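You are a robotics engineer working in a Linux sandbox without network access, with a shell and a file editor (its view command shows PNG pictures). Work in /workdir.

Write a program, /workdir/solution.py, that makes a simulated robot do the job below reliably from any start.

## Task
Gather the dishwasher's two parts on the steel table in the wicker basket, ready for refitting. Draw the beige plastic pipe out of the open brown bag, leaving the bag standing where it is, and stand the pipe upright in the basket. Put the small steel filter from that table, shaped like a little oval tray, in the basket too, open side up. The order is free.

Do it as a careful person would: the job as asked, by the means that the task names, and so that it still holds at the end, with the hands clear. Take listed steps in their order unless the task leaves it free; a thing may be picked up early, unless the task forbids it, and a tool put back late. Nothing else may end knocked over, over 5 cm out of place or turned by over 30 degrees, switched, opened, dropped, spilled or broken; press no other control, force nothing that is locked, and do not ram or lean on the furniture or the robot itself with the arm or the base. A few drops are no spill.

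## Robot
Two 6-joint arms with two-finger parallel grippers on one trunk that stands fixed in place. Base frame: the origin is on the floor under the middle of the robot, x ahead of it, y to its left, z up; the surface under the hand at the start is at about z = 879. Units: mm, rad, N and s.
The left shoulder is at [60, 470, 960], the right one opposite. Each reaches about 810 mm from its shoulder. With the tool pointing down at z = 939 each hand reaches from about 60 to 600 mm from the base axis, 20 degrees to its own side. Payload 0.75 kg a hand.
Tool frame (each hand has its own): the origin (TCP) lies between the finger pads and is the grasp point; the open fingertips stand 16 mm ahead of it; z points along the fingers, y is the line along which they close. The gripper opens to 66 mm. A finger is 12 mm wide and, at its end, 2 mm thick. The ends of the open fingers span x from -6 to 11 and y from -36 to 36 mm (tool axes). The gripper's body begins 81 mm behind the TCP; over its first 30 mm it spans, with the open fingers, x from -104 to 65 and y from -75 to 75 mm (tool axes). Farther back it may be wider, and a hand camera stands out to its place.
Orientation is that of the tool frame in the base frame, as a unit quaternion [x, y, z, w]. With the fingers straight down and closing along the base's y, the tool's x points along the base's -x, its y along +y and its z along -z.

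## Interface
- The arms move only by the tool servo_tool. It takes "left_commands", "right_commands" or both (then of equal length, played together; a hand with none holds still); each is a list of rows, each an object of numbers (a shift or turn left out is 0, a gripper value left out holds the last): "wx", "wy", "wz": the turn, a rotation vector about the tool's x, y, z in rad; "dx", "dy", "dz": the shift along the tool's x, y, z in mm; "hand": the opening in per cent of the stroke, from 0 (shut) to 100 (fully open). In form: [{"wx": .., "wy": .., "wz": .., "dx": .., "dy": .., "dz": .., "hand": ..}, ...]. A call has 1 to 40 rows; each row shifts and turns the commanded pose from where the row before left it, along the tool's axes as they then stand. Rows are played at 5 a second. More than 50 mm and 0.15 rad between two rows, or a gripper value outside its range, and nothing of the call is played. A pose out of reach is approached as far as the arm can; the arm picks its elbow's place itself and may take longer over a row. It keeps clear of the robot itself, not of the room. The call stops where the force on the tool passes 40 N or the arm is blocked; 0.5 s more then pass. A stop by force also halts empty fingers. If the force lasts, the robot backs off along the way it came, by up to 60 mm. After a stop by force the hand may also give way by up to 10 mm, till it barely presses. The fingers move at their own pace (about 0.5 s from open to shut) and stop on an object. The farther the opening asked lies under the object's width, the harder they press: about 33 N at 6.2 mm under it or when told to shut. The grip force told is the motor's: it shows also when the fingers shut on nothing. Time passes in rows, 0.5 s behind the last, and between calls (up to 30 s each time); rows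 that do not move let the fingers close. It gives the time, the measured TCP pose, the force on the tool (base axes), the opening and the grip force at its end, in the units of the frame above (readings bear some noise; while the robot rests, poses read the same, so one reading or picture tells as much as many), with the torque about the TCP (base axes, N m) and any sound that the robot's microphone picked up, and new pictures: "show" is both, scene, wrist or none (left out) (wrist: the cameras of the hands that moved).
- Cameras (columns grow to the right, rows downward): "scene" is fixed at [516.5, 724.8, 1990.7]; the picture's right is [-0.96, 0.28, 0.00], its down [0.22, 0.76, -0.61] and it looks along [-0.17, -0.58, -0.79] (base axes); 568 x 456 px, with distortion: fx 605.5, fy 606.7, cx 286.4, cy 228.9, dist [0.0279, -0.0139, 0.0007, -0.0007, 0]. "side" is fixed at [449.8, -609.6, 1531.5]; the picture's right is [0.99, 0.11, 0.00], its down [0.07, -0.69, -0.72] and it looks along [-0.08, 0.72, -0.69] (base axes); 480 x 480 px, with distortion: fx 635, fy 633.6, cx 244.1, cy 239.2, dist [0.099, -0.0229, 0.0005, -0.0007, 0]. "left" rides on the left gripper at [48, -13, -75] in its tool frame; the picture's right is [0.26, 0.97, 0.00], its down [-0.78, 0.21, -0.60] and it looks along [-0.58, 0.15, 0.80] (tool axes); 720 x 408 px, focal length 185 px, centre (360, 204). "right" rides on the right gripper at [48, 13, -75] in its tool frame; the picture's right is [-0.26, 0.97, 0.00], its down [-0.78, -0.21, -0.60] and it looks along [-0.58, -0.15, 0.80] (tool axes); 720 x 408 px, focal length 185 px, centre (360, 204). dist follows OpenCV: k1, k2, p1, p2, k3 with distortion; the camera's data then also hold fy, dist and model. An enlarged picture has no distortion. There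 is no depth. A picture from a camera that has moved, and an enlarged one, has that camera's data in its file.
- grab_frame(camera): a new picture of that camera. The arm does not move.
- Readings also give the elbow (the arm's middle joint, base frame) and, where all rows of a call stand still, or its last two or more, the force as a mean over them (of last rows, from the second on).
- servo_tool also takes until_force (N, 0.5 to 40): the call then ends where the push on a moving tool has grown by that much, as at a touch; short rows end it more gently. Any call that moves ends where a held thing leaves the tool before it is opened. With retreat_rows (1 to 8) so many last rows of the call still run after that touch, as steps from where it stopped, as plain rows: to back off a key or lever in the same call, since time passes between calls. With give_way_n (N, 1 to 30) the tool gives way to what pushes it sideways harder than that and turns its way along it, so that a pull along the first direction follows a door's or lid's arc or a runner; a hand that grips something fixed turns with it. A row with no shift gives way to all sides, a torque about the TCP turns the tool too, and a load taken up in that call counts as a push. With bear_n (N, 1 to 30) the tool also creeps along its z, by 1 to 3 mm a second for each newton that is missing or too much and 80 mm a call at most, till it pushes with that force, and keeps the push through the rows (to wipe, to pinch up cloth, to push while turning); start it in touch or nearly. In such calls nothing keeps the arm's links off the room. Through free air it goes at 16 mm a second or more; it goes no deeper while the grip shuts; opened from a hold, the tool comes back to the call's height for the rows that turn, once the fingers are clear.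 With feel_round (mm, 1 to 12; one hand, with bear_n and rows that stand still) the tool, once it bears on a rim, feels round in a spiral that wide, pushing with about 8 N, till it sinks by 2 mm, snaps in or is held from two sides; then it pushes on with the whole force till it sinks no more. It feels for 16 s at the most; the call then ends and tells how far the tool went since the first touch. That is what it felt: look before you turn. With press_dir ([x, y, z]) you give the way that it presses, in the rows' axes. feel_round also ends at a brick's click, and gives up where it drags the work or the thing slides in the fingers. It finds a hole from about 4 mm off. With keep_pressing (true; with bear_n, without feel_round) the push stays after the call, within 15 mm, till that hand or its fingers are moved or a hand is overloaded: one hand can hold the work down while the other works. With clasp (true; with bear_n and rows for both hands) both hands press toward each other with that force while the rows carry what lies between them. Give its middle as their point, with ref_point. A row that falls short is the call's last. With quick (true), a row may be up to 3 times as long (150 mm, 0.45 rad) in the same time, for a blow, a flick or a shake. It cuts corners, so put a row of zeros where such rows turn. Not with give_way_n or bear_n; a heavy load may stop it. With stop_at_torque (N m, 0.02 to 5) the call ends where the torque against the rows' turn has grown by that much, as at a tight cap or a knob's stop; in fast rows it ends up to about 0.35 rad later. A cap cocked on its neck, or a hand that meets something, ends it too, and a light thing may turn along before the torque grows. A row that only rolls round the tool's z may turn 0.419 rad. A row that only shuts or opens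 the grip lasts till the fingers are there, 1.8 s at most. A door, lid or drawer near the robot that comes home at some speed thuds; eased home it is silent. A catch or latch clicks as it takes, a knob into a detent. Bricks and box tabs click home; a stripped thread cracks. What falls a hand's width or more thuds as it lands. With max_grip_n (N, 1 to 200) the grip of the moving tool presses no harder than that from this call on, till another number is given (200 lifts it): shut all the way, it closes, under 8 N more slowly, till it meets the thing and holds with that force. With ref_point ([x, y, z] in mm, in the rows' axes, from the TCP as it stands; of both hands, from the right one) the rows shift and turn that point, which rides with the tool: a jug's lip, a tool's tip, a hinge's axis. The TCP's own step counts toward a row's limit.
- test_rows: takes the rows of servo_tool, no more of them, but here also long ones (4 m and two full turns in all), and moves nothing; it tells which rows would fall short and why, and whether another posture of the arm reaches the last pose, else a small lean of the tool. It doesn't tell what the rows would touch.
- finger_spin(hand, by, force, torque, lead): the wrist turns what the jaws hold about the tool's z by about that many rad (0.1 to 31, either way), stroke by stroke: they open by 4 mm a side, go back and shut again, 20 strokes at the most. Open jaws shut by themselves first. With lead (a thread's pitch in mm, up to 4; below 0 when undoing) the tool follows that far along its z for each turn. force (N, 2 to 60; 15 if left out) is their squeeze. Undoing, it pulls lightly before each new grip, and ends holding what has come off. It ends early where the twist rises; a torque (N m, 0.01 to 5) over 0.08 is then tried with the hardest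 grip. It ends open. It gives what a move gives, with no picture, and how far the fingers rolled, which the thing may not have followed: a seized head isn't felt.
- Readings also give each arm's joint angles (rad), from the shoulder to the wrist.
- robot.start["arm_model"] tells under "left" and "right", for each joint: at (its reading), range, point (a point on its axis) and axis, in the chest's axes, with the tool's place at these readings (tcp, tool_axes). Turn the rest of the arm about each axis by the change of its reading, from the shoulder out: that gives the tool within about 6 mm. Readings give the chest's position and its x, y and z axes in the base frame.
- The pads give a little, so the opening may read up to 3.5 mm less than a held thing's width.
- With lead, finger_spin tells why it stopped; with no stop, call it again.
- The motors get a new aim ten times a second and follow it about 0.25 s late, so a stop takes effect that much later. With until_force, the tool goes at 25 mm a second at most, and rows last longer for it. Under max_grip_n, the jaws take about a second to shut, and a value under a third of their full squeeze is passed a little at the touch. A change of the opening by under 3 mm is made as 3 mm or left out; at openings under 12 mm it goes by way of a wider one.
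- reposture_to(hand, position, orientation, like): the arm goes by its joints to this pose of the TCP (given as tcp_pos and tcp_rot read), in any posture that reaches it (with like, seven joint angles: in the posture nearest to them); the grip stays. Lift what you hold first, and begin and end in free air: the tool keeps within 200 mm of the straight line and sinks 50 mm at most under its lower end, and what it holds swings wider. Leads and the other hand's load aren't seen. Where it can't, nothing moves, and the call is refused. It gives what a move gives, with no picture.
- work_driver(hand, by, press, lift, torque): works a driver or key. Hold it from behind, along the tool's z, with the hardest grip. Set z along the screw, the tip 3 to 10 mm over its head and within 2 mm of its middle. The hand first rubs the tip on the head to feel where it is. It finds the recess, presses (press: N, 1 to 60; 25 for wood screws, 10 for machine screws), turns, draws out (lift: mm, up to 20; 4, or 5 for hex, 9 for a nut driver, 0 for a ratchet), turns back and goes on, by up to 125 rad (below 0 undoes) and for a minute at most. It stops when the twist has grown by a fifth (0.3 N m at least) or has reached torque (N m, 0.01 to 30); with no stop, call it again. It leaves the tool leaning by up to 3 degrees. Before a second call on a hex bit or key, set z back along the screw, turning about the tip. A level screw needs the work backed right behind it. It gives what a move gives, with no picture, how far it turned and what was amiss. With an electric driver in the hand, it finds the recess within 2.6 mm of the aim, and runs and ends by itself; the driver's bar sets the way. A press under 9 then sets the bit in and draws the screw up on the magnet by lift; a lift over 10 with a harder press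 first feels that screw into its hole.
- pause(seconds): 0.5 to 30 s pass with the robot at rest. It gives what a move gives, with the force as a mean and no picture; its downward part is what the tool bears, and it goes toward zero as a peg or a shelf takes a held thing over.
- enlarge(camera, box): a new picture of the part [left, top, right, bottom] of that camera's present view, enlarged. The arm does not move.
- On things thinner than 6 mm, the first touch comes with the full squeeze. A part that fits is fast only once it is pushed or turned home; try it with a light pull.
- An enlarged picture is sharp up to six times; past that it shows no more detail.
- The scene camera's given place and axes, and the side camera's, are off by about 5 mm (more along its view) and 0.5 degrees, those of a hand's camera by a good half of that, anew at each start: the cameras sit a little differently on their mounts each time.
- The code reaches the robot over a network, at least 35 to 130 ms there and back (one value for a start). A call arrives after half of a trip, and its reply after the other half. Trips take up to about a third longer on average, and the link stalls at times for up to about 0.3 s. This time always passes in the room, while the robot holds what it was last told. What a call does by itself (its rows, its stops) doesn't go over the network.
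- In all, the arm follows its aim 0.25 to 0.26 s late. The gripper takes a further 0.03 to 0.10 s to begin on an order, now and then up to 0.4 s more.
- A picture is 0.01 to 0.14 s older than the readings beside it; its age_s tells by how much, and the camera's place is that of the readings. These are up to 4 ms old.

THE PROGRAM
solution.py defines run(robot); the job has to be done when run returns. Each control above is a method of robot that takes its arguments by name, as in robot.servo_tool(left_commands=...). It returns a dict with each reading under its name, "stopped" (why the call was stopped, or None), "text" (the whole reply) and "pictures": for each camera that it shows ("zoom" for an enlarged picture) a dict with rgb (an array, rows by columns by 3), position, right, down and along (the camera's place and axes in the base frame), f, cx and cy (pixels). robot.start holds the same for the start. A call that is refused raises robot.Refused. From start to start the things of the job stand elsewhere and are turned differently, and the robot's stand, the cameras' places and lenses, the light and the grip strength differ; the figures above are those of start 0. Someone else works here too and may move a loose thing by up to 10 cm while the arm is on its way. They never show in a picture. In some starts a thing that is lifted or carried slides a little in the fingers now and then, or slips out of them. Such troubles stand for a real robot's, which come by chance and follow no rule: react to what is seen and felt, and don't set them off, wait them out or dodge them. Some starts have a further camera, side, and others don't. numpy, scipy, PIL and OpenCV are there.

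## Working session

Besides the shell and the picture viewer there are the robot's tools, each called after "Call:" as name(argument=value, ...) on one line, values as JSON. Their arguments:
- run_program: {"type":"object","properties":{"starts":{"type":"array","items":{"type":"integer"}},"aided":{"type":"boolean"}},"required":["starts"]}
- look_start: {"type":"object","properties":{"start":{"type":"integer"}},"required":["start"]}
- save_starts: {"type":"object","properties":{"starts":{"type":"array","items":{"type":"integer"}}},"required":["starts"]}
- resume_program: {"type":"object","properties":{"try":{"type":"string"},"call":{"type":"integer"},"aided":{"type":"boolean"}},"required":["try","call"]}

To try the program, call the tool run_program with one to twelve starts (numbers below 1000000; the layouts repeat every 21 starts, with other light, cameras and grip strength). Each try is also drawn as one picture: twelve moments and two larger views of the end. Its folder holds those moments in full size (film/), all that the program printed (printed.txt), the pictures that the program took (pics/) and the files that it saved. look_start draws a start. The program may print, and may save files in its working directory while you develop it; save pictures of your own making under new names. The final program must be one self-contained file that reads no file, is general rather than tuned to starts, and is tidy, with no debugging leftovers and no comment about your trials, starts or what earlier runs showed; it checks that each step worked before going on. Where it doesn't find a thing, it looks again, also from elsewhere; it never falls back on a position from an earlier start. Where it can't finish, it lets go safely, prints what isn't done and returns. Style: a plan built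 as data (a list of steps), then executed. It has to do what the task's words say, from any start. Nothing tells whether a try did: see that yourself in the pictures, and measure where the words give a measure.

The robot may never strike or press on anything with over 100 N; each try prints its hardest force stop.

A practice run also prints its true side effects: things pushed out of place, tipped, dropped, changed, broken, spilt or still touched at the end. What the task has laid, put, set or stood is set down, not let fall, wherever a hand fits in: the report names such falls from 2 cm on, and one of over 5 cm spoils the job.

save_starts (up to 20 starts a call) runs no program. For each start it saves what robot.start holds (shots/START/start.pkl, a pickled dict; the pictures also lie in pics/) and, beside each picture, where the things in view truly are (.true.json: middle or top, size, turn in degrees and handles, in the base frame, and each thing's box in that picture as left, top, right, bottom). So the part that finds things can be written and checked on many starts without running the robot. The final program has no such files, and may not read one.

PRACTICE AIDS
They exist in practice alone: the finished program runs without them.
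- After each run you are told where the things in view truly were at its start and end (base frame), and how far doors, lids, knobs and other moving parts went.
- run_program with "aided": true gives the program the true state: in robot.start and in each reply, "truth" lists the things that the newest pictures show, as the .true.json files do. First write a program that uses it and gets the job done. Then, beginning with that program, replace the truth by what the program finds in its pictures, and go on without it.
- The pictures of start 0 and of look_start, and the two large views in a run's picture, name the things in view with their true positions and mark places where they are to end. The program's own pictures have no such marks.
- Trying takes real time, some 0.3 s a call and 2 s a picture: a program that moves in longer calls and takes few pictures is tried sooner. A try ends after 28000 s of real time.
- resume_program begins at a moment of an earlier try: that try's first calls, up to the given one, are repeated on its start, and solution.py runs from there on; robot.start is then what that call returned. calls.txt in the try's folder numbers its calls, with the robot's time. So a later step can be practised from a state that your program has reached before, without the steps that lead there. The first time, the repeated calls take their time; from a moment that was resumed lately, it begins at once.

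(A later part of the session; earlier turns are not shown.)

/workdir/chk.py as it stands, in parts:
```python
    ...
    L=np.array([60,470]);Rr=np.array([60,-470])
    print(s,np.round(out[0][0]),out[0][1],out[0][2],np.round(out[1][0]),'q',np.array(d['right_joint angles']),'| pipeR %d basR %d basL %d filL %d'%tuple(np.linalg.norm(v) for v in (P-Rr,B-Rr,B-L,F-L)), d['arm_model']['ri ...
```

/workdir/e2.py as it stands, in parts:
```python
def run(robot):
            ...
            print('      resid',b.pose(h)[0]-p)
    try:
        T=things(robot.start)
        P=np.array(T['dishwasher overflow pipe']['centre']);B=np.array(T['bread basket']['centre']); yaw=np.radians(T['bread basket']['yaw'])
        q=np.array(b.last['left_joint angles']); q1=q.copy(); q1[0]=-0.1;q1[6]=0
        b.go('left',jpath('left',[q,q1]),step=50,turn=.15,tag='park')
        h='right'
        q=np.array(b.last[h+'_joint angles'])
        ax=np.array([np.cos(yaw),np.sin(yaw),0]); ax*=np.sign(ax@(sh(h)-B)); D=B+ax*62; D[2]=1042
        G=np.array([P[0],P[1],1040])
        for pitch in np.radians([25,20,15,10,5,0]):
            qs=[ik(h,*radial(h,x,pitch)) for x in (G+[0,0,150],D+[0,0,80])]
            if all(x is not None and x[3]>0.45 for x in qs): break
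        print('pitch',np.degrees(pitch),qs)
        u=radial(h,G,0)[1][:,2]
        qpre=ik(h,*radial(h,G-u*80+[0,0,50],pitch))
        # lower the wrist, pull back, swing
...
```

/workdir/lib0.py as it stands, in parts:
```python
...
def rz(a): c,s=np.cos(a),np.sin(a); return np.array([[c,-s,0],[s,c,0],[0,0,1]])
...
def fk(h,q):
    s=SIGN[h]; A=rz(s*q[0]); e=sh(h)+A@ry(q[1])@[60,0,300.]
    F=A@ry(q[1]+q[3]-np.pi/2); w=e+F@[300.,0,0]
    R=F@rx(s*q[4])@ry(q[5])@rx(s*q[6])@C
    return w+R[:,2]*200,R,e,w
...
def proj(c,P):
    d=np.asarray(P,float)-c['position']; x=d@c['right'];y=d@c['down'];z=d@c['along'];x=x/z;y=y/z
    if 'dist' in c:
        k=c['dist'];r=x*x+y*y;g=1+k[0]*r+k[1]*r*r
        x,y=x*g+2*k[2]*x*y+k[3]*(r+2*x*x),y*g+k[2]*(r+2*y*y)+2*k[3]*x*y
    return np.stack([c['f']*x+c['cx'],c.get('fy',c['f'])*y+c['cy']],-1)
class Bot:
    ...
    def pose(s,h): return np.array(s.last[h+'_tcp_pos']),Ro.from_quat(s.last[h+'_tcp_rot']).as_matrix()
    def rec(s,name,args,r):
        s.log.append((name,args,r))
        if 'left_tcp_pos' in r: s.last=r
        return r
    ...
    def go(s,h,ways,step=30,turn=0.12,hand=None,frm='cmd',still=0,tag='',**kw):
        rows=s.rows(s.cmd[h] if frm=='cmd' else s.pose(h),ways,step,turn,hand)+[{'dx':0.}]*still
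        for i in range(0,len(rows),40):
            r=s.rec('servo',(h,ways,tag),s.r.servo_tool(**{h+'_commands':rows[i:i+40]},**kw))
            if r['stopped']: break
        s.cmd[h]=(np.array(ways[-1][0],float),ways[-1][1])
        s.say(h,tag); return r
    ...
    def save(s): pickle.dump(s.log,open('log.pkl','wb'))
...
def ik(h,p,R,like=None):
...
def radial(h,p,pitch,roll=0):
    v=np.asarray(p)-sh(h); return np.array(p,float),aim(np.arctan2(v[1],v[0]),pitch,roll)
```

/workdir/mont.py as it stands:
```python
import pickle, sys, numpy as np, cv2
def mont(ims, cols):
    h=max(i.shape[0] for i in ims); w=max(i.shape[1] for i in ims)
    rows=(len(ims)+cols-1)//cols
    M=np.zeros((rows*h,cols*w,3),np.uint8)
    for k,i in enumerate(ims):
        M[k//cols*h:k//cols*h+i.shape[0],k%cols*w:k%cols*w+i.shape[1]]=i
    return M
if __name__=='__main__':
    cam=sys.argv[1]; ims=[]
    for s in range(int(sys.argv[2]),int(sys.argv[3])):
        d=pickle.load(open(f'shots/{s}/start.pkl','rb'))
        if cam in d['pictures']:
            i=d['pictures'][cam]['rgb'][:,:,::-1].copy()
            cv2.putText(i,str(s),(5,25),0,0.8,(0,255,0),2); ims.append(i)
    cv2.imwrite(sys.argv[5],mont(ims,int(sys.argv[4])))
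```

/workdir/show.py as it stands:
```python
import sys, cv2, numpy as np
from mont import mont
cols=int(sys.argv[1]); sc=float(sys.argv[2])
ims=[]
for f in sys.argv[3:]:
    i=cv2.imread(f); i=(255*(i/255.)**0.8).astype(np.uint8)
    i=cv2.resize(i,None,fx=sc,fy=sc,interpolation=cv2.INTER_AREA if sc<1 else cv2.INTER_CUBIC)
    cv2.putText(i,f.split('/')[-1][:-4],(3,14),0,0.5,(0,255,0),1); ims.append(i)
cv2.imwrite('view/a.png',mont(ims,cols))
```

View /workdir/runs/004_start7/film.png

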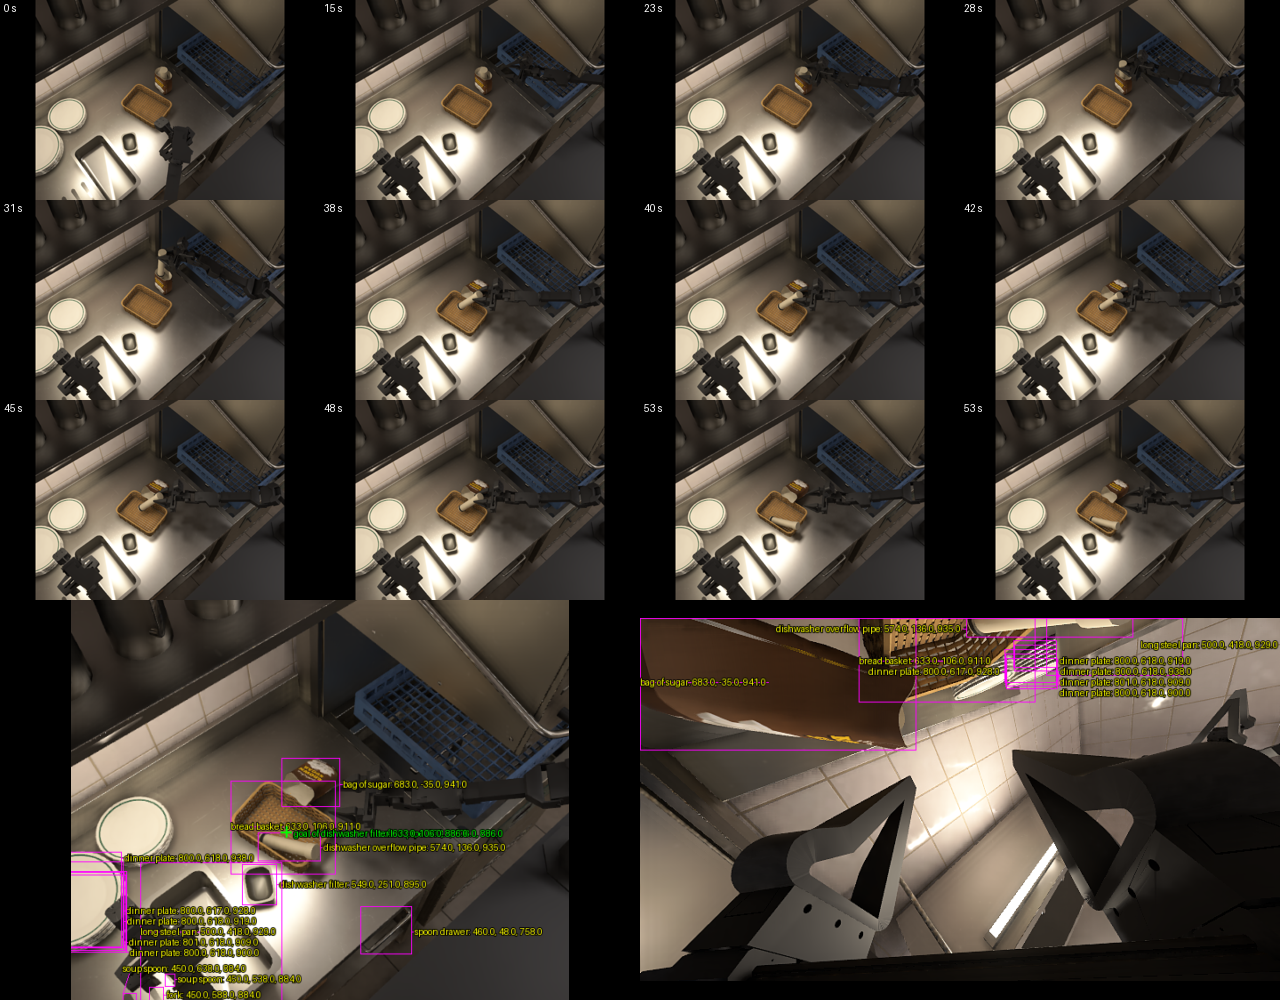

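```bash
cd /workdir; cat > t.py <<'E'
from lib0 import *
L=pickle.load(open('runs/004_start7/log.pkl','rb'))
np.set_printoptions(precision=3)
for n,a,r in L[2:5]:
    if n=='servo':
        print(len(a[1]),a[2],r['time'],r['right_joint angles'],r['text'][:200].replace('\n','|'),'...',r['text'][-300:].replace('\n','|'))
ways=L[2][1][1]
q=np.array(L[0][2]['right_joint angles'])
for i,(p,R) in enumerate(ways):
    q=ik('right',p,R,q)
    if i%4==3 or i==len(ways)-1: print(i,p,q)
E
python3 t.py; sed -i 's/^    ax=np.array/    ax=np.array/' e2.py
```

```text
51 pre 12.2 [0.534, -0.349, 0.0, 2.073, -0.047, 0.559, 0.033] time: 12.2|left_tcp_pos: [443.5, 511.2, 1136.8]|left_tcp_rot: [-0.051, 0.999, -0.007, -0.01]|left_wrist_force: [2.6, 0.1, 3.0]|left_torque: [0.07, 0.13, 0.06]|left_width: 66.1|left_grasp_force: 0.0|le ... : 66.1|right_grasp_force: 0.0|right_joint angles: [0.534, -0.349, 0.0, 2.073, -0.047, 0.559, 0.033]|right_elbow: [19.9, -494.0, 1262.1]|right joints allow a turn about the tool's z of: [2.967, -2.967]|chest position: [-0.0, -0.0, 960.1]|chest axes: [[1.0, 0.0, 0.0], [0.0, 1.0, 0.0], [0.0, 0.0, 1.0]]
51 pre 14.9 [0.532, 0.271, 0.0, 1.573, -0.302, 0.021, 0.283] time: 14.9|left_tcp_pos: [443.4, 511.2, 1136.6]|left_tcp_rot: [-0.051, 0.999, -0.007, -0.01]|left_wrist_force: [2.7, -0.1, 1.8]|left_torque: [0.09, 0.1, 0.04]|left_width: 66.1|left_grasp_force: 0.0|le ... each, approached as far as the arm can: row 10 (row 10: the arm can't take that pose from this posture; short by 19.0 mm and 0.052 rad)|right joints allow a turn about the tool's z of: [3.316, -6.109]|chest position: [-0.0, -0.0, 960.1]|chest axes: [[1.0, 0.0, 0.0], [0.0, 1.0, 0.0], [0.0, 0.0, 1.0]]
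3 [ 453.907 -765.738 1109.129] [-0.644  0.468  0.     0.738  0.     1.818 -0.492]
7 [ 459.75  -770.124 1099.319] [-0.644  0.315  0.     1.039  0.     1.5   -0.341]
11 [ 456.375 -767.59  1087.465] [-0.644  0.163  0.     1.339  0.     1.181 -0.189]
15 [ 443.721 -758.09  1073.715] [-0.644  0.011  0.     1.639  0.     0.863 -0.038]
19 [ 404.11  -728.351 1085.395] [-0.644 -0.228  0.     1.931 -0.     0.647  0.   ]
23 [ 408.334 -666.631 1090.   ] [-0.514 -0.361  0.     2.076 -0.     0.556  0.   ]
27 [ 447.196 -570.395 1090.   ] [-0.254 -0.361  0.     2.076  0.     0.556 -0.   ]
31 [ 459.992 -467.4   1090.   ] [ 0.007 -0.361  0.     2.076  0.     0.556 -0.   ]
35 [ 445.858 -364.58  1090.   ] [ 0.267 -0.361  0.     2.076  0.     0.556 -0.   ]
39 [ 405.748 -268.857 1090.   ] [ 0.527 -0.361  0.     2.076  0.     0.556 -0.   ]
43 [ 494.937 -216.971 1106.919] [ 0.527 -0.084  0.     1.855  0.     0.309 -0.   ]
47 [ 575.556 -170.07  1104.432] [ 0.527  0.192  0.     1.635 -0.     0.062  0.   ]
50 [ 626.85  -140.229 1090.   ] [ 0.527  0.4    0.     1.469  0.    -0.124  0.   ]
```

```bash
cd /workdir; cat > t.py <<'E'
from lib0 import *
import re
L=pickle.load(open('runs/004_start7/log.pkl','rb'))
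for n,a,r in L:
    if n=='servo':
        ex=[l for l in r['text'].split('\n') if not re.match(r'(left|right|time|chest)',l)]
        if ex: print(a[2],r['time'],ex,[k for k in r if not re.match(r'(left|right|time|chest)',k)])
E
python3 t.py
cat > e3.py <<'E'
def run(robot):
    b=Bot(robot)
    np.set_printoptions(precision=3)
    def rep(h,q):
        p,R=fk(h,q)[:2]
        r=b.rec('rep',(h,q),robot.reposture_to(hand=h,position=[float(x) for x in p],orientation=[float(x) for x in Ro.from_matrix(R).as_quat()],like=[float(x) for x in q]))
        b.cmd[h]=(p,R); rpt(h,'rep',q)
    def rpt(h,tag,like=None):
        r=b.last; q=np.array(r[h+'_joint angles']); qc=ik(h,*b.cmd[h],q)
        b.log.append(('id',(h,tag,qc,q,b.cmd[h]),{}))
        print('%-8s t%.1f'%(tag,r['time']),'q',np.delete(q,2),'c-q',np.round(1000*np.delete(qc-q,2)).astype(int),'err',np.round(b.pose(h)[0]-b.cmd[h][0],1),'SHORT' if 'short' in r['text'] else '')
    b.say=lambda h,tag='': rpt(h,tag)
    def mv(h,d,tag,**kw):
        c=b.cmd[h]; b.go(h,[(c[0]+d,c[1])],tag=tag,**kw)
    try:
        q=np.array(b.last['left_joint angles']); q1=q.copy(); q1[0]=-0.1;q1[6]=0
        rep('left',q1)
        h='right'
        rep(h,ik(h,*radial(h,[360,-200,1100],0.8)))
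        g=radial(h,[600,0,1150],0.15); u=g[1][:,2]*[1,1,0]; v=g[1][:,1]
        rep(h,ik(h,*g))
        for k in range(6): mv(h,np.array([0,0,-6]),'down')
        for k in range(7): mv(h,np.array([0,0,6]),'up')
        b.rec('pause',None,robot.pause(seconds=3)); rpt(h,'pause')
        mv(h,np.array([0,0,-60]),'down60',step=10)
        b.rec('pause',None,robot.pause(seconds=3)); rpt(h,'pause')
        mv(h,np.array([0,0,60]),'up60',step=10)
        for k in range(4): mv(h,-6*u,'back')
        for k in range(4): mv(h,6*u,'fwd')
        for k in range(4): mv(h,4*v,'left')
        for k in range(4): mv(h,-4*v,'right')
        h='left'
        rep('right',ik('right',*radial('right',[360,-200,1100],0.8)))
        g=radial(h,[560,200,1020],1.2); u=np.cross(g[1][:,1],[0,0,1]); v=g[1][:,1]
        rep(h,ik(h,*g))
        for k in range(5): mv(h,np.array([0,0,-6]),'down')
        for k in range(5): mv(h,np.array([0,0,6]),'up')
        for k in range(4): mv(h,-5*u,'back')
        for k in range(4): mv(h,5*u,'fwd')
        for k in range(3): mv(h,4*v,'left')
        for k in range(3): mv(h,-4*v,'right')
    finally:
        b.save()
E
cat lib0.py e3.py > solution.py
```

```text
(no output)
```

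Call:
run_program(starts=[1,5], aided=true)

```text
start 1: the program ran to its end; ended at 61 s after 62 calls; force stops 0; side effects: none; picture: runs/005_start1/film.png
truly, at the start (base frame, mm): dishwasher overflow pipe middle [441.0, -150.0, 968.0], turned 180.0 degrees; bread basket middle [477.0, 26.0, 911.0], turned -2.0 degrees; dishwasher filter middle [434.0, 189.0, 895.0], turned 164.0 degrees; bag of sugar middle [441.0, -150.0, 948.0], turned 180.0 degrees; long steel pan middle [550.0, 368.0, 929.0], turned -180.0 degrees
truly, at the end (base frame, mm): dishwasher overflow pipe middle [441.0, -150.0, 968.0], turned 180.0 degrees; bread basket middle [477.0, 26.0, 911.0], turned -2.0 degrees; dishwasher filter middle [434.0, 189.0, 895.0], turned 164.0 degrees; bag of sugar middle [441.0, -150.0, 948.0], turned 180.0 degrees; long steel pan middle [550.0, 368.0, 929.0], turned -180.0 degrees; spoon drawer middle [510.0, -2.0, 758.0], slid to 0.0 (shut 0.0, open 384.0); soup spoon middle [500.0, 488.0, 884.0], turned -180.0 degrees; ramekin drawer middle [510.0, 438.0, 758.0], slid to 0.0 (shut 0.0, open 384.0); fork middle [500.0, 538.0, 884.0], turned 180.0 degrees; dessert plate middle [925.0, 358.0, 923.0], turned -123.0 degrees; dessert plate middle [926.0, 358.0, 914.0], turned -91.0 degrees; dessert plate middle [925.0, 358.0, 906.0], turned 176.0 degrees; dessert plate middle [925.0, 358.0, 897.0], turned -134.0 degrees; dessert plate middle [926.0, 358.0, 888.0], turned 38.0 degrees; soup spoon middle [500.0, 588.0, 884.0], turned -180.0 degrees
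truly, parts that move: ramekin drawer slides from 0 (shut) to 384 (open) mm: 0 at the start, 0 to 0 on the way, 0 at the end; spoon drawer slides from 0 (shut) to 384 (open) mm: 0 at the start, 0 to 0 on the way, 0 at the end
08 1.07  0.    1.204 0.   ] c-q [  1 -11   6   0  -6   0] err [ 0.7  0.2 -3.8] 
down     t44.7 q [0.494 0.508 1.094 0.    1.183 0.   ] c-q [  1 -11   2   0  -5   0] err [-0.1  0.8 -5.7] 
down     t45.5 q [0.494 0.508 1.108 0.    1.164 0.   ] c-q [  1 -10   6   0  -6   0] err [ 0.3  0.3 -3.8] 
down     t46.2 q [0.494 0.51  1.127 0.    1.143 0.   ] c-q [  1 -11   5   0  -4   0] err [ 0.1  0.4 -3.8] 
up       t47.0 q [0.494 0.51  1.127 0.    1.152 0.002] c-q [  1 -12 -13   0   6  -2] err [ -1.4   1.2 -11. ] 
up       t47.7 q [0.494 0.51  1.114 0.    1.173 0.002] c-q [  1 -13 -18   0   5  -2] err [ -2.    1.6 -12.4] 
up       t48.5 q [0.494 0.51  1.096 0.    1.192 0.002] c-q [  1 -13 -20   0   6  -2] err [ -2.    1.7 -13.6] 
up       t49.2 q [0.494 0.51  1.072 0.    1.213 0.002] c-q [  1 -13 -16   0   5  -2] err [ -1.3   1.2 -12.1] 
up       t50.0 q [0.494 0.51  1.051 0.    1.234 0.002] c-q [  1 -12 -16   0   4  -2] err [ -1.2   1.3 -12.2] 
back     t50.8 q [0.494 0.51  1.068 0.    1.227 0.002] c-q [  1 -34   2   0  -3  -2] err [  1.1   0.  -17.9] 
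back     t51.5 q [0.494 0.504 1.1   0.    1.216 0.002] c-q [  1 -49   4   0  -5  -2] err [  1.9  -0.5 -25.3] 
back     t52.3 q [0.494 0.482 1.134 0.    1.203 0.002] c-q [  1 -47   3   0  -4  -2] err [  2.   -0.2 -24.5] 
back     t53.0 q [0.494 0.461 1.168 0.    1.19  0.   ] c-q [  1 -46   1   0  -3   0] err [  1.6  -0.4 -23.8] 
fwd      t53.8 q [0.494 0.459 1.157 0.    1.194 0.002] c-q [  1 -24 -20   0   5  -2] err [ -1.3   1.3 -19.8] 
fwd      t54.5 q [0.494 0.461 1.124 0.    1.204 0.002] c-q [  1  -6 -20   0   7  -2] err [-2.2  1.4 -9. ] 
fwd      t55.3 q [0.496 0.48  1.089 0.    1.22  0.002] c-q [ -1  -4 -19   0   4  -2] err [-2.5  1.6 -8.7] 
fwd      t56.0 q [ 0.496  0.504  1.052 -0.002  1.232  0.002] c-q [ -1  -6 -17   2   6  -2] err [-1.9  1.6 -9.3] 
left     t56.8 q [ 0.49   0.506  1.049 -0.002  1.234 -0.002] c-q [ -3  -8 -15   5   4  -7] err [-2.2 -0.4 -9.3] 
left     t57.6 q [ 0.482  0.508  1.045  0.002  1.236 -0.012] c-q [ -3 -10 -11   4   3  -5] err [-1.8 -0.1 -8.7] 
left     t58.3 q [ 0.475  0.508  1.045  0.005  1.236 -0.021] c-q [ -4  -9 -11   4   3  -5] err [-2.  -1.  -8.8] 
right    t59.1 q [ 0.478  0.508  1.045  0.005  1.236 -0.017] c-q [  1 -10 -11   1   3   0] err [-0.9  1.4 -8.9] 
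right    t59.8 q [ 0.485  0.508  1.045  0.003  1.236 -0.009] c-q [  2 -10 -11   0   2   0] err [-0.5  1.4 -8.7] 
right    t60.6 q [0.494 0.508 1.044 0.    1.236 0.   ] c-q [  1 -10  -9   0   2   0] err [-0.6  1.3 -8.8]

start 5: the program ran to its end; ended at 65 s after 62 calls; force stops 0; side effects: none; picture: runs/005_start5/film.png
truly, at the start (base frame, mm): dishwasher overflow pipe middle [460.0, -150.0, 968.0], turned 180.0 degrees; bread basket middle [563.0, 113.0, 911.0], turned -166.0 degrees; dishwasher filter middle [339.0, 187.0, 895.0], turned -21.0 degrees; bag of sugar middle [460.0, -150.0, 948.0], turned 180.0 degrees; long steel pan middle [500.0, 368.0, 929.0], turned 180.0 degrees; soup spoon middle [450.0, 488.0, 884.0], turned 180.0 degrees; spoon drawer middle [460.0, -2.0, 758.0], slid to 0.0 (shut 0.0, open 384.0)
truly, at the end (base frame, mm): dishwasher overflow pipe middle [460.0, -150.0, 968.0], turned 180.0 degrees; bread basket middle [563.0, 113.0, 911.0], turned -166.0 degrees; dishwasher filter middle [339.0, 187.0, 895.0], turned -21.0 degrees; bag of sugar middle [460.0, -150.0, 948.0], turned 180.0 degrees; long steel pan middle [500.0, 368.0, 929.0], turned 180.0 degrees; spoon drawer middle [460.0, -2.0, 758.0], slid to 0.0 (shut 0.0, open 384.0); soup spoon middle [450.0, 488.0, 884.0], turned 180.0 degrees; ramekin drawer middle [460.0, 438.0, 758.0], slid to 0.0 (shut 0.0, open 384.0); dessert plate middle [875.0, 358.0, 923.0], turned -123.0 degrees; dessert plate middle [876.0, 358.0, 914.0], turned -91.0 degrees; dessert plate middle [875.0, 358.0, 906.0], turned 176.0 degrees; dessert plate middle [875.0, 358.0, 897.0], turned -134.0 degrees; dessert plate middle [876.0, 358.0, 888.0], turned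 38.0 degrees; fork middle [450.0, 538.0, 884.0], turned 180.0 degrees; soup spoon middle [450.0, 588.0, 884.0], turned 180.0 degrees; dinner plate middle [800.0, 568.0, 938.0], turned 11.0 degrees
truly, parts that move: spoon drawer slides from 0 (shut) to 384 (open) mm: 0 at the start, 0 to 0 on the way, 0 at the end; ramekin drawer slides from 0 (shut) to 384 (open) mm: 0 at the start, 0 to 0 on the way, 0 at the end
5.4] 
down     t46.5 q [0.492 0.506 1.084 0.003 1.196 0.002] c-q [ 3 -9 -8 -3  2 -2] err [-0.7  1.1 -7.4] 
down     t47.4 q [0.492 0.506 1.094 0.003 1.18  0.002] c-q [ 3 -9  2 -3 -2 -2] err [ 0.   0.6 -4.2] 
down     t48.2 q [0.494 0.506 1.117 0.003 1.161 0.002] c-q [ 1 -8 -3 -3 -3 -2] err [-0.8  1.  -5.7] 
down     t49.1 q [0.494 0.506 1.134 0.003 1.141 0.002] c-q [ 1 -7 -2 -3 -2 -2] err [-0.9  0.8 -4.5] 
up       t49.9 q [0.494 0.506 1.131 0.003 1.154 0.002] c-q [  1  -8 -17  -3   4  -2] err [-2.   1.4 -9.9] 
up       t50.7 q [0.494 0.506 1.112 0.003 1.173 0.002] c-q [  1  -9 -16  -3   5  -2] err [ -1.7   1.2 -10.5] 
up       t51.6 q [0.494 0.506 1.093 0.003 1.194 0.002] c-q [  1  -9 -17  -3   4  -2] err [ -2.1   1.3 -11.1] 
up       t52.4 q [0.494 0.506 1.068 0.003 1.216 0.002] c-q [  1  -9 -12  -3   2  -2] err [-1.6  0.6 -9.2] 
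up       t53.2 q [0.494 0.506 1.049 0.003 1.236 0.002] c-q [  1  -8 -14  -3   2  -2] err [-1.7  0.6 -9.4] 
back     t54.1 q [0.494 0.508 1.072 0.003 1.229 0.002] c-q [  1 -32  -2  -3  -5  -2] err [ -0.1  -0.4 -18. ] 
back     t54.9 q [0.494 0.501 1.107 0.003 1.215 0.002] c-q [  1 -46  -3  -3  -4  -2] err [  0.4  -0.7 -26.4] 
back     t55.8 q [0.494 0.483 1.133 0.003 1.206 0.002] c-q [  1 -48   4  -3  -7  -2] err [  1.4  -1.  -24.9] 
back     t56.6 q [0.494 0.463 1.169 0.003 1.19  0.002] c-q [  1 -48   0  -3  -3  -2] err [  1.   -1.  -25.9] 
fwd      t57.4 q [0.494 0.461 1.157 0.003 1.192 0.002] c-q [  1 -26 -20  -3   7  -2] err [ -1.6   0.8 -21.3] 
fwd      t58.3 q [0.494 0.461 1.126 0.003 1.203 0.002] c-q [  1  -6 -22  -3   8  -2] err [-2.4  0.8 -9.9] 
fwd      t59.1 q [0.494 0.48  1.087 0.003 1.218 0.002] c-q [  1  -4 -17  -3   6  -2] err [-2.1  0.9 -7.4] 
fwd      t59.9 q [0.494 0.504 1.049 0.003 1.232 0.002] c-q [  1  -6 -14  -3   6  -2] err [-1.7  0.7 -8.2] 
left     t60.8 q [ 0.49   0.506  1.045  0.003  1.236 -0.003] c-q [ -3  -8 -11   0   2  -6] err [-2.1 -1.  -7.6] 
left     t61.6 q [ 0.482  0.506  1.044  0.007  1.236 -0.014] c-q [ -3  -8 -10  -1   3  -3] err [-1.8 -0.7 -7.6] 
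left     t62.5 q [ 0.473  0.506  1.044  0.01   1.236 -0.023] c-q [ -2  -7 -10  -1   3  -3] err [-1.6 -0.1 -8. ] 
right    t63.3 q [ 0.475  0.506  1.044  0.01   1.236 -0.021] c-q [  4  -8 -10  -4   3   4] err [-0.2  2.3 -7.8] 
right    t64.1 q [ 0.482  0.506  1.044  0.009  1.236 -0.014] c-q [  5  -8 -10  -6   2   5] err [-0.   2.3 -8. ] 
right    t65.0 q [ 0.49   0.508  1.044  0.007  1.236 -0.005] c-q [  5 -10  -9  -7   2   5] err [-0.2  1.9 -7.7]
```

```bash
cd /workdir; head -44 runs/005_start1/printed.txt | cut -c1-140; echo; head -20 runs/005_start5/printed.txt | cut -c1-140
```

```text
rep      t2.1 q [-0.096  0.33   0.881  0.     1.969 -0.002] c-q [ -4 -25   6   2  -6   2] err [ 3.2 -1.3 -8.8] 
rep      t4.2 q [ 0.737 -0.276  1.943  0.002  0.749  0.003] c-q [ -4 -36   8  -2 -17  -3] err [  0.9   3.4 -12.8] 
rep      t6.1 q [ 0.721  0.606  0.962 -0.014  0.19   0.01 ] c-q [ -5  -9  -6  14 -22 -10] err [ -1.5   1.8 -12.9] 
down     t6.8 q [ 0.717  0.607  0.977  0.017  0.154 -0.019] c-q [ -1 -11   0 -17  -6  19] err [-0.3  1.9 -8.7] 
down     t7.6 q [ 0.717  0.607  0.995  0.019  0.134 -0.021] c-q [ -1 -10   1 -19  -6  21] err [-0.3  1.9 -8.2] 
down     t8.4 q [ 0.717  0.609  1.009  0.019  0.117 -0.023] c-q [ -1 -11   5 -19  -8  23] err [ 0.   1.9 -6.8] 
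down     t9.1 q [ 0.717  0.609  1.028  0.028  0.098 -0.031] c-q [ -1 -10   4 -28  -8  31] err [-0.4  1.8 -7. ] 
down     t9.9 q [ 0.717  0.611  1.042  0.031  0.082 -0.033] c-q [ -1 -10   7 -31 -11  33] err [-0.1  1.9 -5.9] 
down     t10.6 q [ 0.717  0.611  1.063  0.044  0.061 -0.047] c-q [ -1  -8   2 -44  -8  47] err [-0.4  1.4 -6.2] 
up       t11.4 q [ 0.717  0.613  1.059  0.038  0.07  -0.044] c-q [ -1 -12 -10 -38   1  44] err [ -0.4   1.4 -12.4] 
up       t12.1 q [ 0.717  0.613  1.045  0.017  0.087 -0.021] c-q [ -1 -14 -13 -17   3  21] err [  0.1   1.3 -15.8] 
up       t12.9 q [ 0.717  0.613  1.028  0.014  0.105 -0.017] c-q [ -1 -15 -14 -14   4  17] err [  0.3   1.6 -16.2] 
up       t13.6 q [ 0.717  0.613  1.012  0.017  0.124 -0.019] c-q [ -1 -16 -16 -17   4  19] err [  0.5   1.8 -18.6] 
up       t14.4 q [ 0.717  0.614  0.99   0.016  0.145 -0.017] c-q [ -1 -18 -13 -16   3  17] err [  0.8   2.  -17.5] 
up       t15.2 q [ 0.717  0.614  0.969  0.016  0.164 -0.017] c-q [ -1 -17 -13 -16   4  17] err [  1.1   2.2 -17.4] 
up       t15.9 q [ 0.717  0.614  0.953  0.016  0.183 -0.017] c-q [ -1 -17 -18 -16   6  17] err [  1.1   2.2 -19.3] 
pause    t19.5 q [ 0.716  0.614  0.949  0.016  0.185 -0.017] c-q [  0 -17 -14 -16   4  17] err [  1.3   1.9 -18.5] 
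down60   t21.2 q [ 0.717  0.62   1.107  0.044  0.007 -0.045] c-q [ -1  -8   2 -44  -8  45] err [-0.3  0.8 -5.6] 
pause    t24.8 q [ 0.717  0.621  1.11   0.045  0.005 -0.047] c-q [ -1  -9  -1 -45  -6  47] err [-0.1  0.6 -7.6] 
up60     t26.5 q [ 0.716  0.623  0.951  0.01   0.183 -0.014] c-q [  0 -26 -16 -10   6  14] err [  2.7   2.4 -24.6] 
back     t27.4 q [ 0.716  0.621  0.983  0.01   0.175 -0.014] c-q [  0 -52   0 -10  -6  14] err [  6.3   5.7 -37.5] 
back     t28.1 q [ 0.716  0.599  1.028  0.016  0.155 -0.017] c-q [  0 -56   0 -16  -5  17] err [  6.7   6.2 -40.6] 
back     t28.9 q [ 0.716  0.572  1.07   0.017  0.138 -0.019] c-q [  0 -55   2 -17  -6  19] err [  6.5   6.  -38.9] 
back     t29.6 q [ 0.716  0.546  1.114  0.019  0.12  -0.021] c-q [  0 -54  -1 -19  -4  21] err [  6.4   5.9 -39.1] 
fwd      t30.5 q [ 0.716  0.546  1.087  0.017  0.129 -0.019] c-q [  0 -29 -15 -17   3  19] err [  3.    2.9 -26.9] 
fwd      t31.2 q [ 0.716  0.546  1.047  0.01   0.143 -0.014] c-q [  0  -3 -19 -10   7  14] err [ -0.2  -0.  -11.3] 
fwd      t32.0 q [ 0.716  0.572  1.005  0.012  0.161 -0.016] c-q [  0  -3 -22 -12   8  16] err [ -0.4   0.1 -11.6] 
fwd      t32.8 q [ 0.716  0.602  0.956  0.016  0.182 -0.017] c-q [  0  -5 -21 -16   7  17] err [ -0.4   0.2 -11.6] 
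left     t33.5 q [ 0.719  0.604  0.949 -0.017  0.185  0.014] c-q [  5  -7 -14 -24   4  27] err [  2.1  -1.8 -11.6] 
left     t34.3 q [ 0.728  0.607  0.944 -0.063  0.188  0.061] c-q [  4  -9 -10 -18   2  21] err [  2.1  -0.8 -11.2] 
left     t35.0 q [ 0.737  0.607  0.942 -0.108  0.188  0.108] c-q [  2  -9  -8 -13   3  14] err [  1.9  -0.6 -11. ] 
left     t35.8 q [ 0.742  0.609  0.942 -0.141  0.19   0.14 ] c-q [  5 -10  -9 -20   2  22] err [  2.6  -1.  -11.6] 
right    t36.6 q [ 0.742  0.609  0.942 -0.11   0.19   0.11 ] c-q [ -3 -11  -8 -11   1  12] err [ -0.1   2.1 -11.8] 
right    t37.4 q [ 0.735  0.609  0.941 -0.077  0.19   0.075] c-q [ -3 -11  -7  -4   0   7] err [ -0.4   2.5 -12. ] 
right    t38.1 q [ 0.726  0.609  0.941 -0.033  0.19   0.03 ] c-q [ -2 -12  -6  -8  -1  11] err [ -0.2   2.6 -12.2] 
right    t38.9 q [ 0.719  0.611  0.941  0.009  0.19  -0.012] c-q [ -3 -14  -6  -9  -1  12] err [ -0.3   2.5 -12.4] 
rep      t40.8 q [ 0.731 -0.279  1.948 -0.005  0.728  0.005] c-q [  2 -33   3   5   4  -5] err [  4.4   2.7 -11.4] 
rep      t42.4 q [ 0.492  0.503  1.037  0.002  1.243 -0.002] c-q [ 3 -5 -2 -2 -5  2] err [-0.4  1.5 -3.8] 
down     t43.1 q [0.494 0.506 1.051 0.    1.223 0.   ] c-q [ 1 -9  5  0 -5  0] err [ 0.   0.6 -3. ] 
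down     t44.0 q [0.494 0.508 1.07  0.    1.204 0.   ] c-q [  1 -11   6   0  -6   0] err [ 0.7  0.2 -3.8] 
down     t44.7 q [0.494 0.508 1.094 0.    1.183 0.   ] c-q [  1 -11   2   0  -5   0] err [-0.1  0.8 -5.7] 
down     t45.5 q [0.494 0.508 1.108 0.    1.164 0.   ] c-q [  1 -10   6   0  -6   0] err [ 0.3  0.3 -3.8] 
down     t46.2 q [0.494 0.51  1.127 0.    1.143 0.   ] c-q [  1 -11   5   0  -4   0] err [ 0.1  0.4 -3.8] 
up       t47.0 q [0.494 0.51  1.127 0.    1.152 0.002] c-q [  1 -12 -13   0   6  -2] err [ -1.4   1.2 -11. ] 

rep      t1.9 q [-0.098  0.105  1.175  0.003  1.876 -0.003] c-q [-2 -4 -7  0  2  3] err [ 0.  -0.8 -2.8] 
rep      t4.1 q [ 0.735 -0.279  1.944  0.     0.744  0.002] c-q [ -2 -33   7   0 -12  -2] err [  1.8   2.7 -12.2] 
rep      t6.1 q [ 0.717  0.604  0.97   0.023  0.183 -0.024] c-q [ -1  -7 -14 -23 -15  24] err [ -1.    0.6 -14.6] 
down     t6.9 q [ 0.716  0.604  0.969  0.037  0.166 -0.037] c-q [  0  -8   8 -37 -18  37] err [ 0.1  1.  -5.3] 
down     t7.8 q [ 0.716  0.609  0.983  0.038  0.145 -0.037] c-q [  0 -12  13 -38 -17  37] err [ 0.7  1.5 -6. ] 
down     t8.6 q [ 0.716  0.611  1.002  0.044  0.126 -0.042] c-q [  0 -13  12 -44 -17  42] err [ 0.9  1.3 -6.1] 
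down     t9.4 q [ 0.716  0.614  1.014  0.04   0.11  -0.042] c-q [  0 -15  18 -40 -20  42] err [ 1.7  1.5 -5.5] 
down     t10.3 q [ 0.716  0.614  1.033  0.049  0.089 -0.047] c-q [  0 -13  16 -49 -18  47] err [ 1.6  1.4 -5.7] 
down     t11.2 q [ 0.716  0.614  1.052  0.054  0.065 -0.056] c-q [  0 -11  13 -54 -12  56] err [ 1.3  1.  -5. ] 
up       t12.1 q [ 0.716  0.616  1.056  0.059  0.07  -0.059] c-q [  0 -15  -7 -59   1  59] err [  1.    0.7 -13. ] 
up       t12.9 q [ 0.716  0.616  1.052  0.044  0.086 -0.045] c-q [  0 -17 -20 -44   4  45] err [  0.9   0.6 -21.1] 
up       t13.7 q [ 0.716  0.616  1.03   0.038  0.106 -0.04 ] c-q [  0 -18 -16 -38   3  40] err [  1.3   1.3 -19.9] 
up       t14.6 q [ 0.716  0.616  1.014  0.04   0.126 -0.04 ] c-q [  0 -19 -18 -40   2  40] err [  1.5   1.6 -22.5] 
up       t15.4 q [ 0.716  0.616  0.993  0.021  0.145 -0.024] c-q [  0 -20 -16 -21   3  24] err [  1.9   1.6 -21.7] 
up       t16.2 q [ 0.716  0.618  0.974  0.021  0.166 -0.023] c-q [  0 -21 -18 -21   2  23] err [  1.9   1.8 -23.2] 
up       t17.1 q [ 0.716  0.618  0.951  0.023  0.188 -0.024] c-q [  0 -21 -16 -23   1  24] err [  1.7   2.  -22.6] 
pause    t20.7 q [ 0.716  0.618  0.948  0.024  0.19  -0.024] c-q [  0 -21 -13 -24  -1  24] err [  2.1   1.9 -20.8] 
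down60   t22.5 q [ 0.714  0.621  1.1    0.105  0.01  -0.106] c-q [   2   -9    9 -105  -11  106] err [ 1.5  0.  -4.4] 
pause    t26.2 q [ 0.716  0.623  1.103  0.105  0.009 -0.106] c-q [   0  -11    6 -105  -10  106] err [ 1.2  0.  -6.3] 
up60     t28.0 q [ 0.716  0.625  0.953  0.03   0.185 -0.033] c-q [  0 -28 -18 -30   4  33] err [  2.7   3.4 -28. ] 
```

```bash
cd /workdir; cat > t.py <<'E'
from lib0 import *
from mont import mont
L=pickle.load(open('runs/003_start8/log.pkl','rb'))
Z=[r['pictures']['zoom'] for n,a,r in L if n=='zoom']
def ortho(c,cen,yaw,z,hw,hh,s):
    xs=np.arange(-hw,hw,1/s);ys=np.arange(hh,-hh,-1/s);X,Y=np.meshgrid(xs,ys)
    P=np.stack([X,Y,0*X],-1)@rz(np.radians(yaw)).T+[*cen,z]
    uv=proj(c,P).astype(np.float32)-0.5
    im=cv2.remap(c['rgb'][:,:,::-1].copy(),uv[...,0],uv[...,1],cv2.INTER_CUBIC)
    im=(255*(im/im.max())**0.8).astype(np.uint8)
    for k in range(-200,201,10):
        x=int((k+hw)*s);y=int((hh-k)*s);l=14 if k%50==0 else 7
        for a,b in (((x,0),(x,l)),((0,y),(l,y)),((x,im.shape[0]),(x,im.shape[0]-l)),((im.shape[1],y),(im.shape[1]-l,y))): cv2.line(im,a,b,(0,255,0))
    return im
a=ortho(Z[0],(542,244),-34,911,70,55,7); b=ortho(Z[2],(507,45),2,944,140,110,3.5)
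cv2.imwrite('view/a.png',mont([a,b],2))
E
python3 t.py; ls runs/004_start7/pics | grep png | tr '\n' ' '
```

```text
000_left.png 000_right.png 000_scene.png 000_side.png 002_right.png 004_right.png 005_scene.png 010_right.png 011_zoom.png 012_zoom.png 018_right.png 019_zoom.png 020_scene.png 021_right.png 022_scene.png 024_scene.png 026_scene.png 027_right.png 028_scene.png 029_zoom.png 030_zoom.png 031_right.png 032_scene.png 037_scene.png 039_scene.png 041_scene.png 043_scene.png 045_scene.png 047_scene.png 049_scene.png 051_scene.png 052_zoom.png 054_scene.png 055_right.png 056_right.png 056_scene.png 057_scene.png 
```

View /workdir/view/a.png

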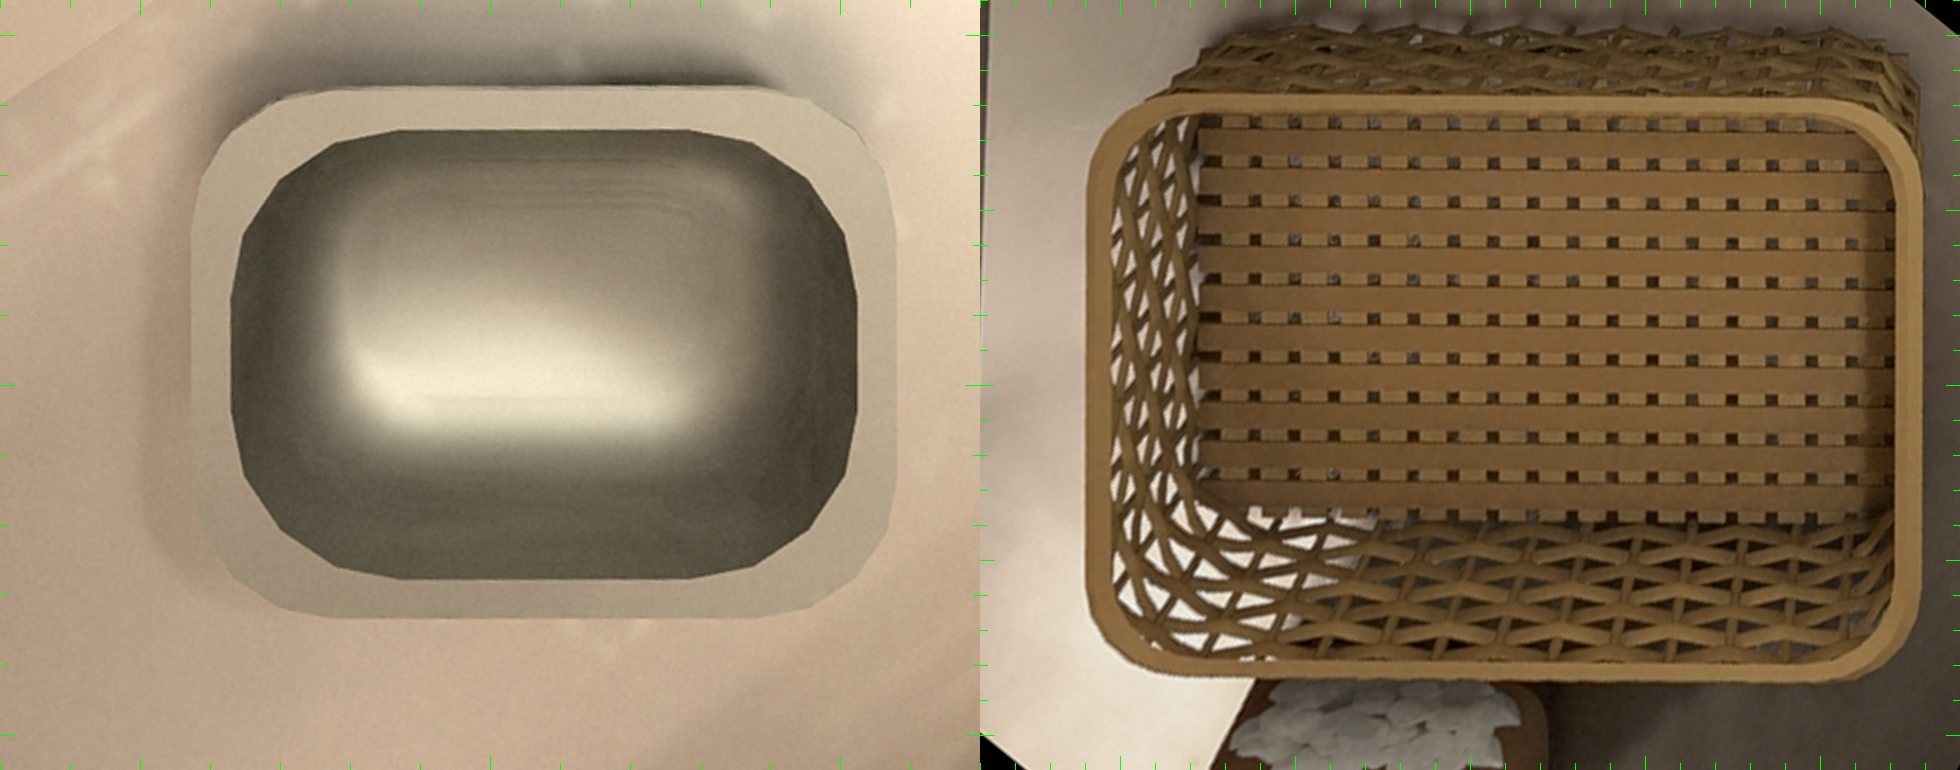

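```bash
cd /workdir; python3 show.py 3 0.9 runs/004_start7/pics/{004_right,010_right,021_right,027_right,031_right,011_zoom,019_zoom,029_zoom,030_zoom}.png
```

```text
(no output)
```

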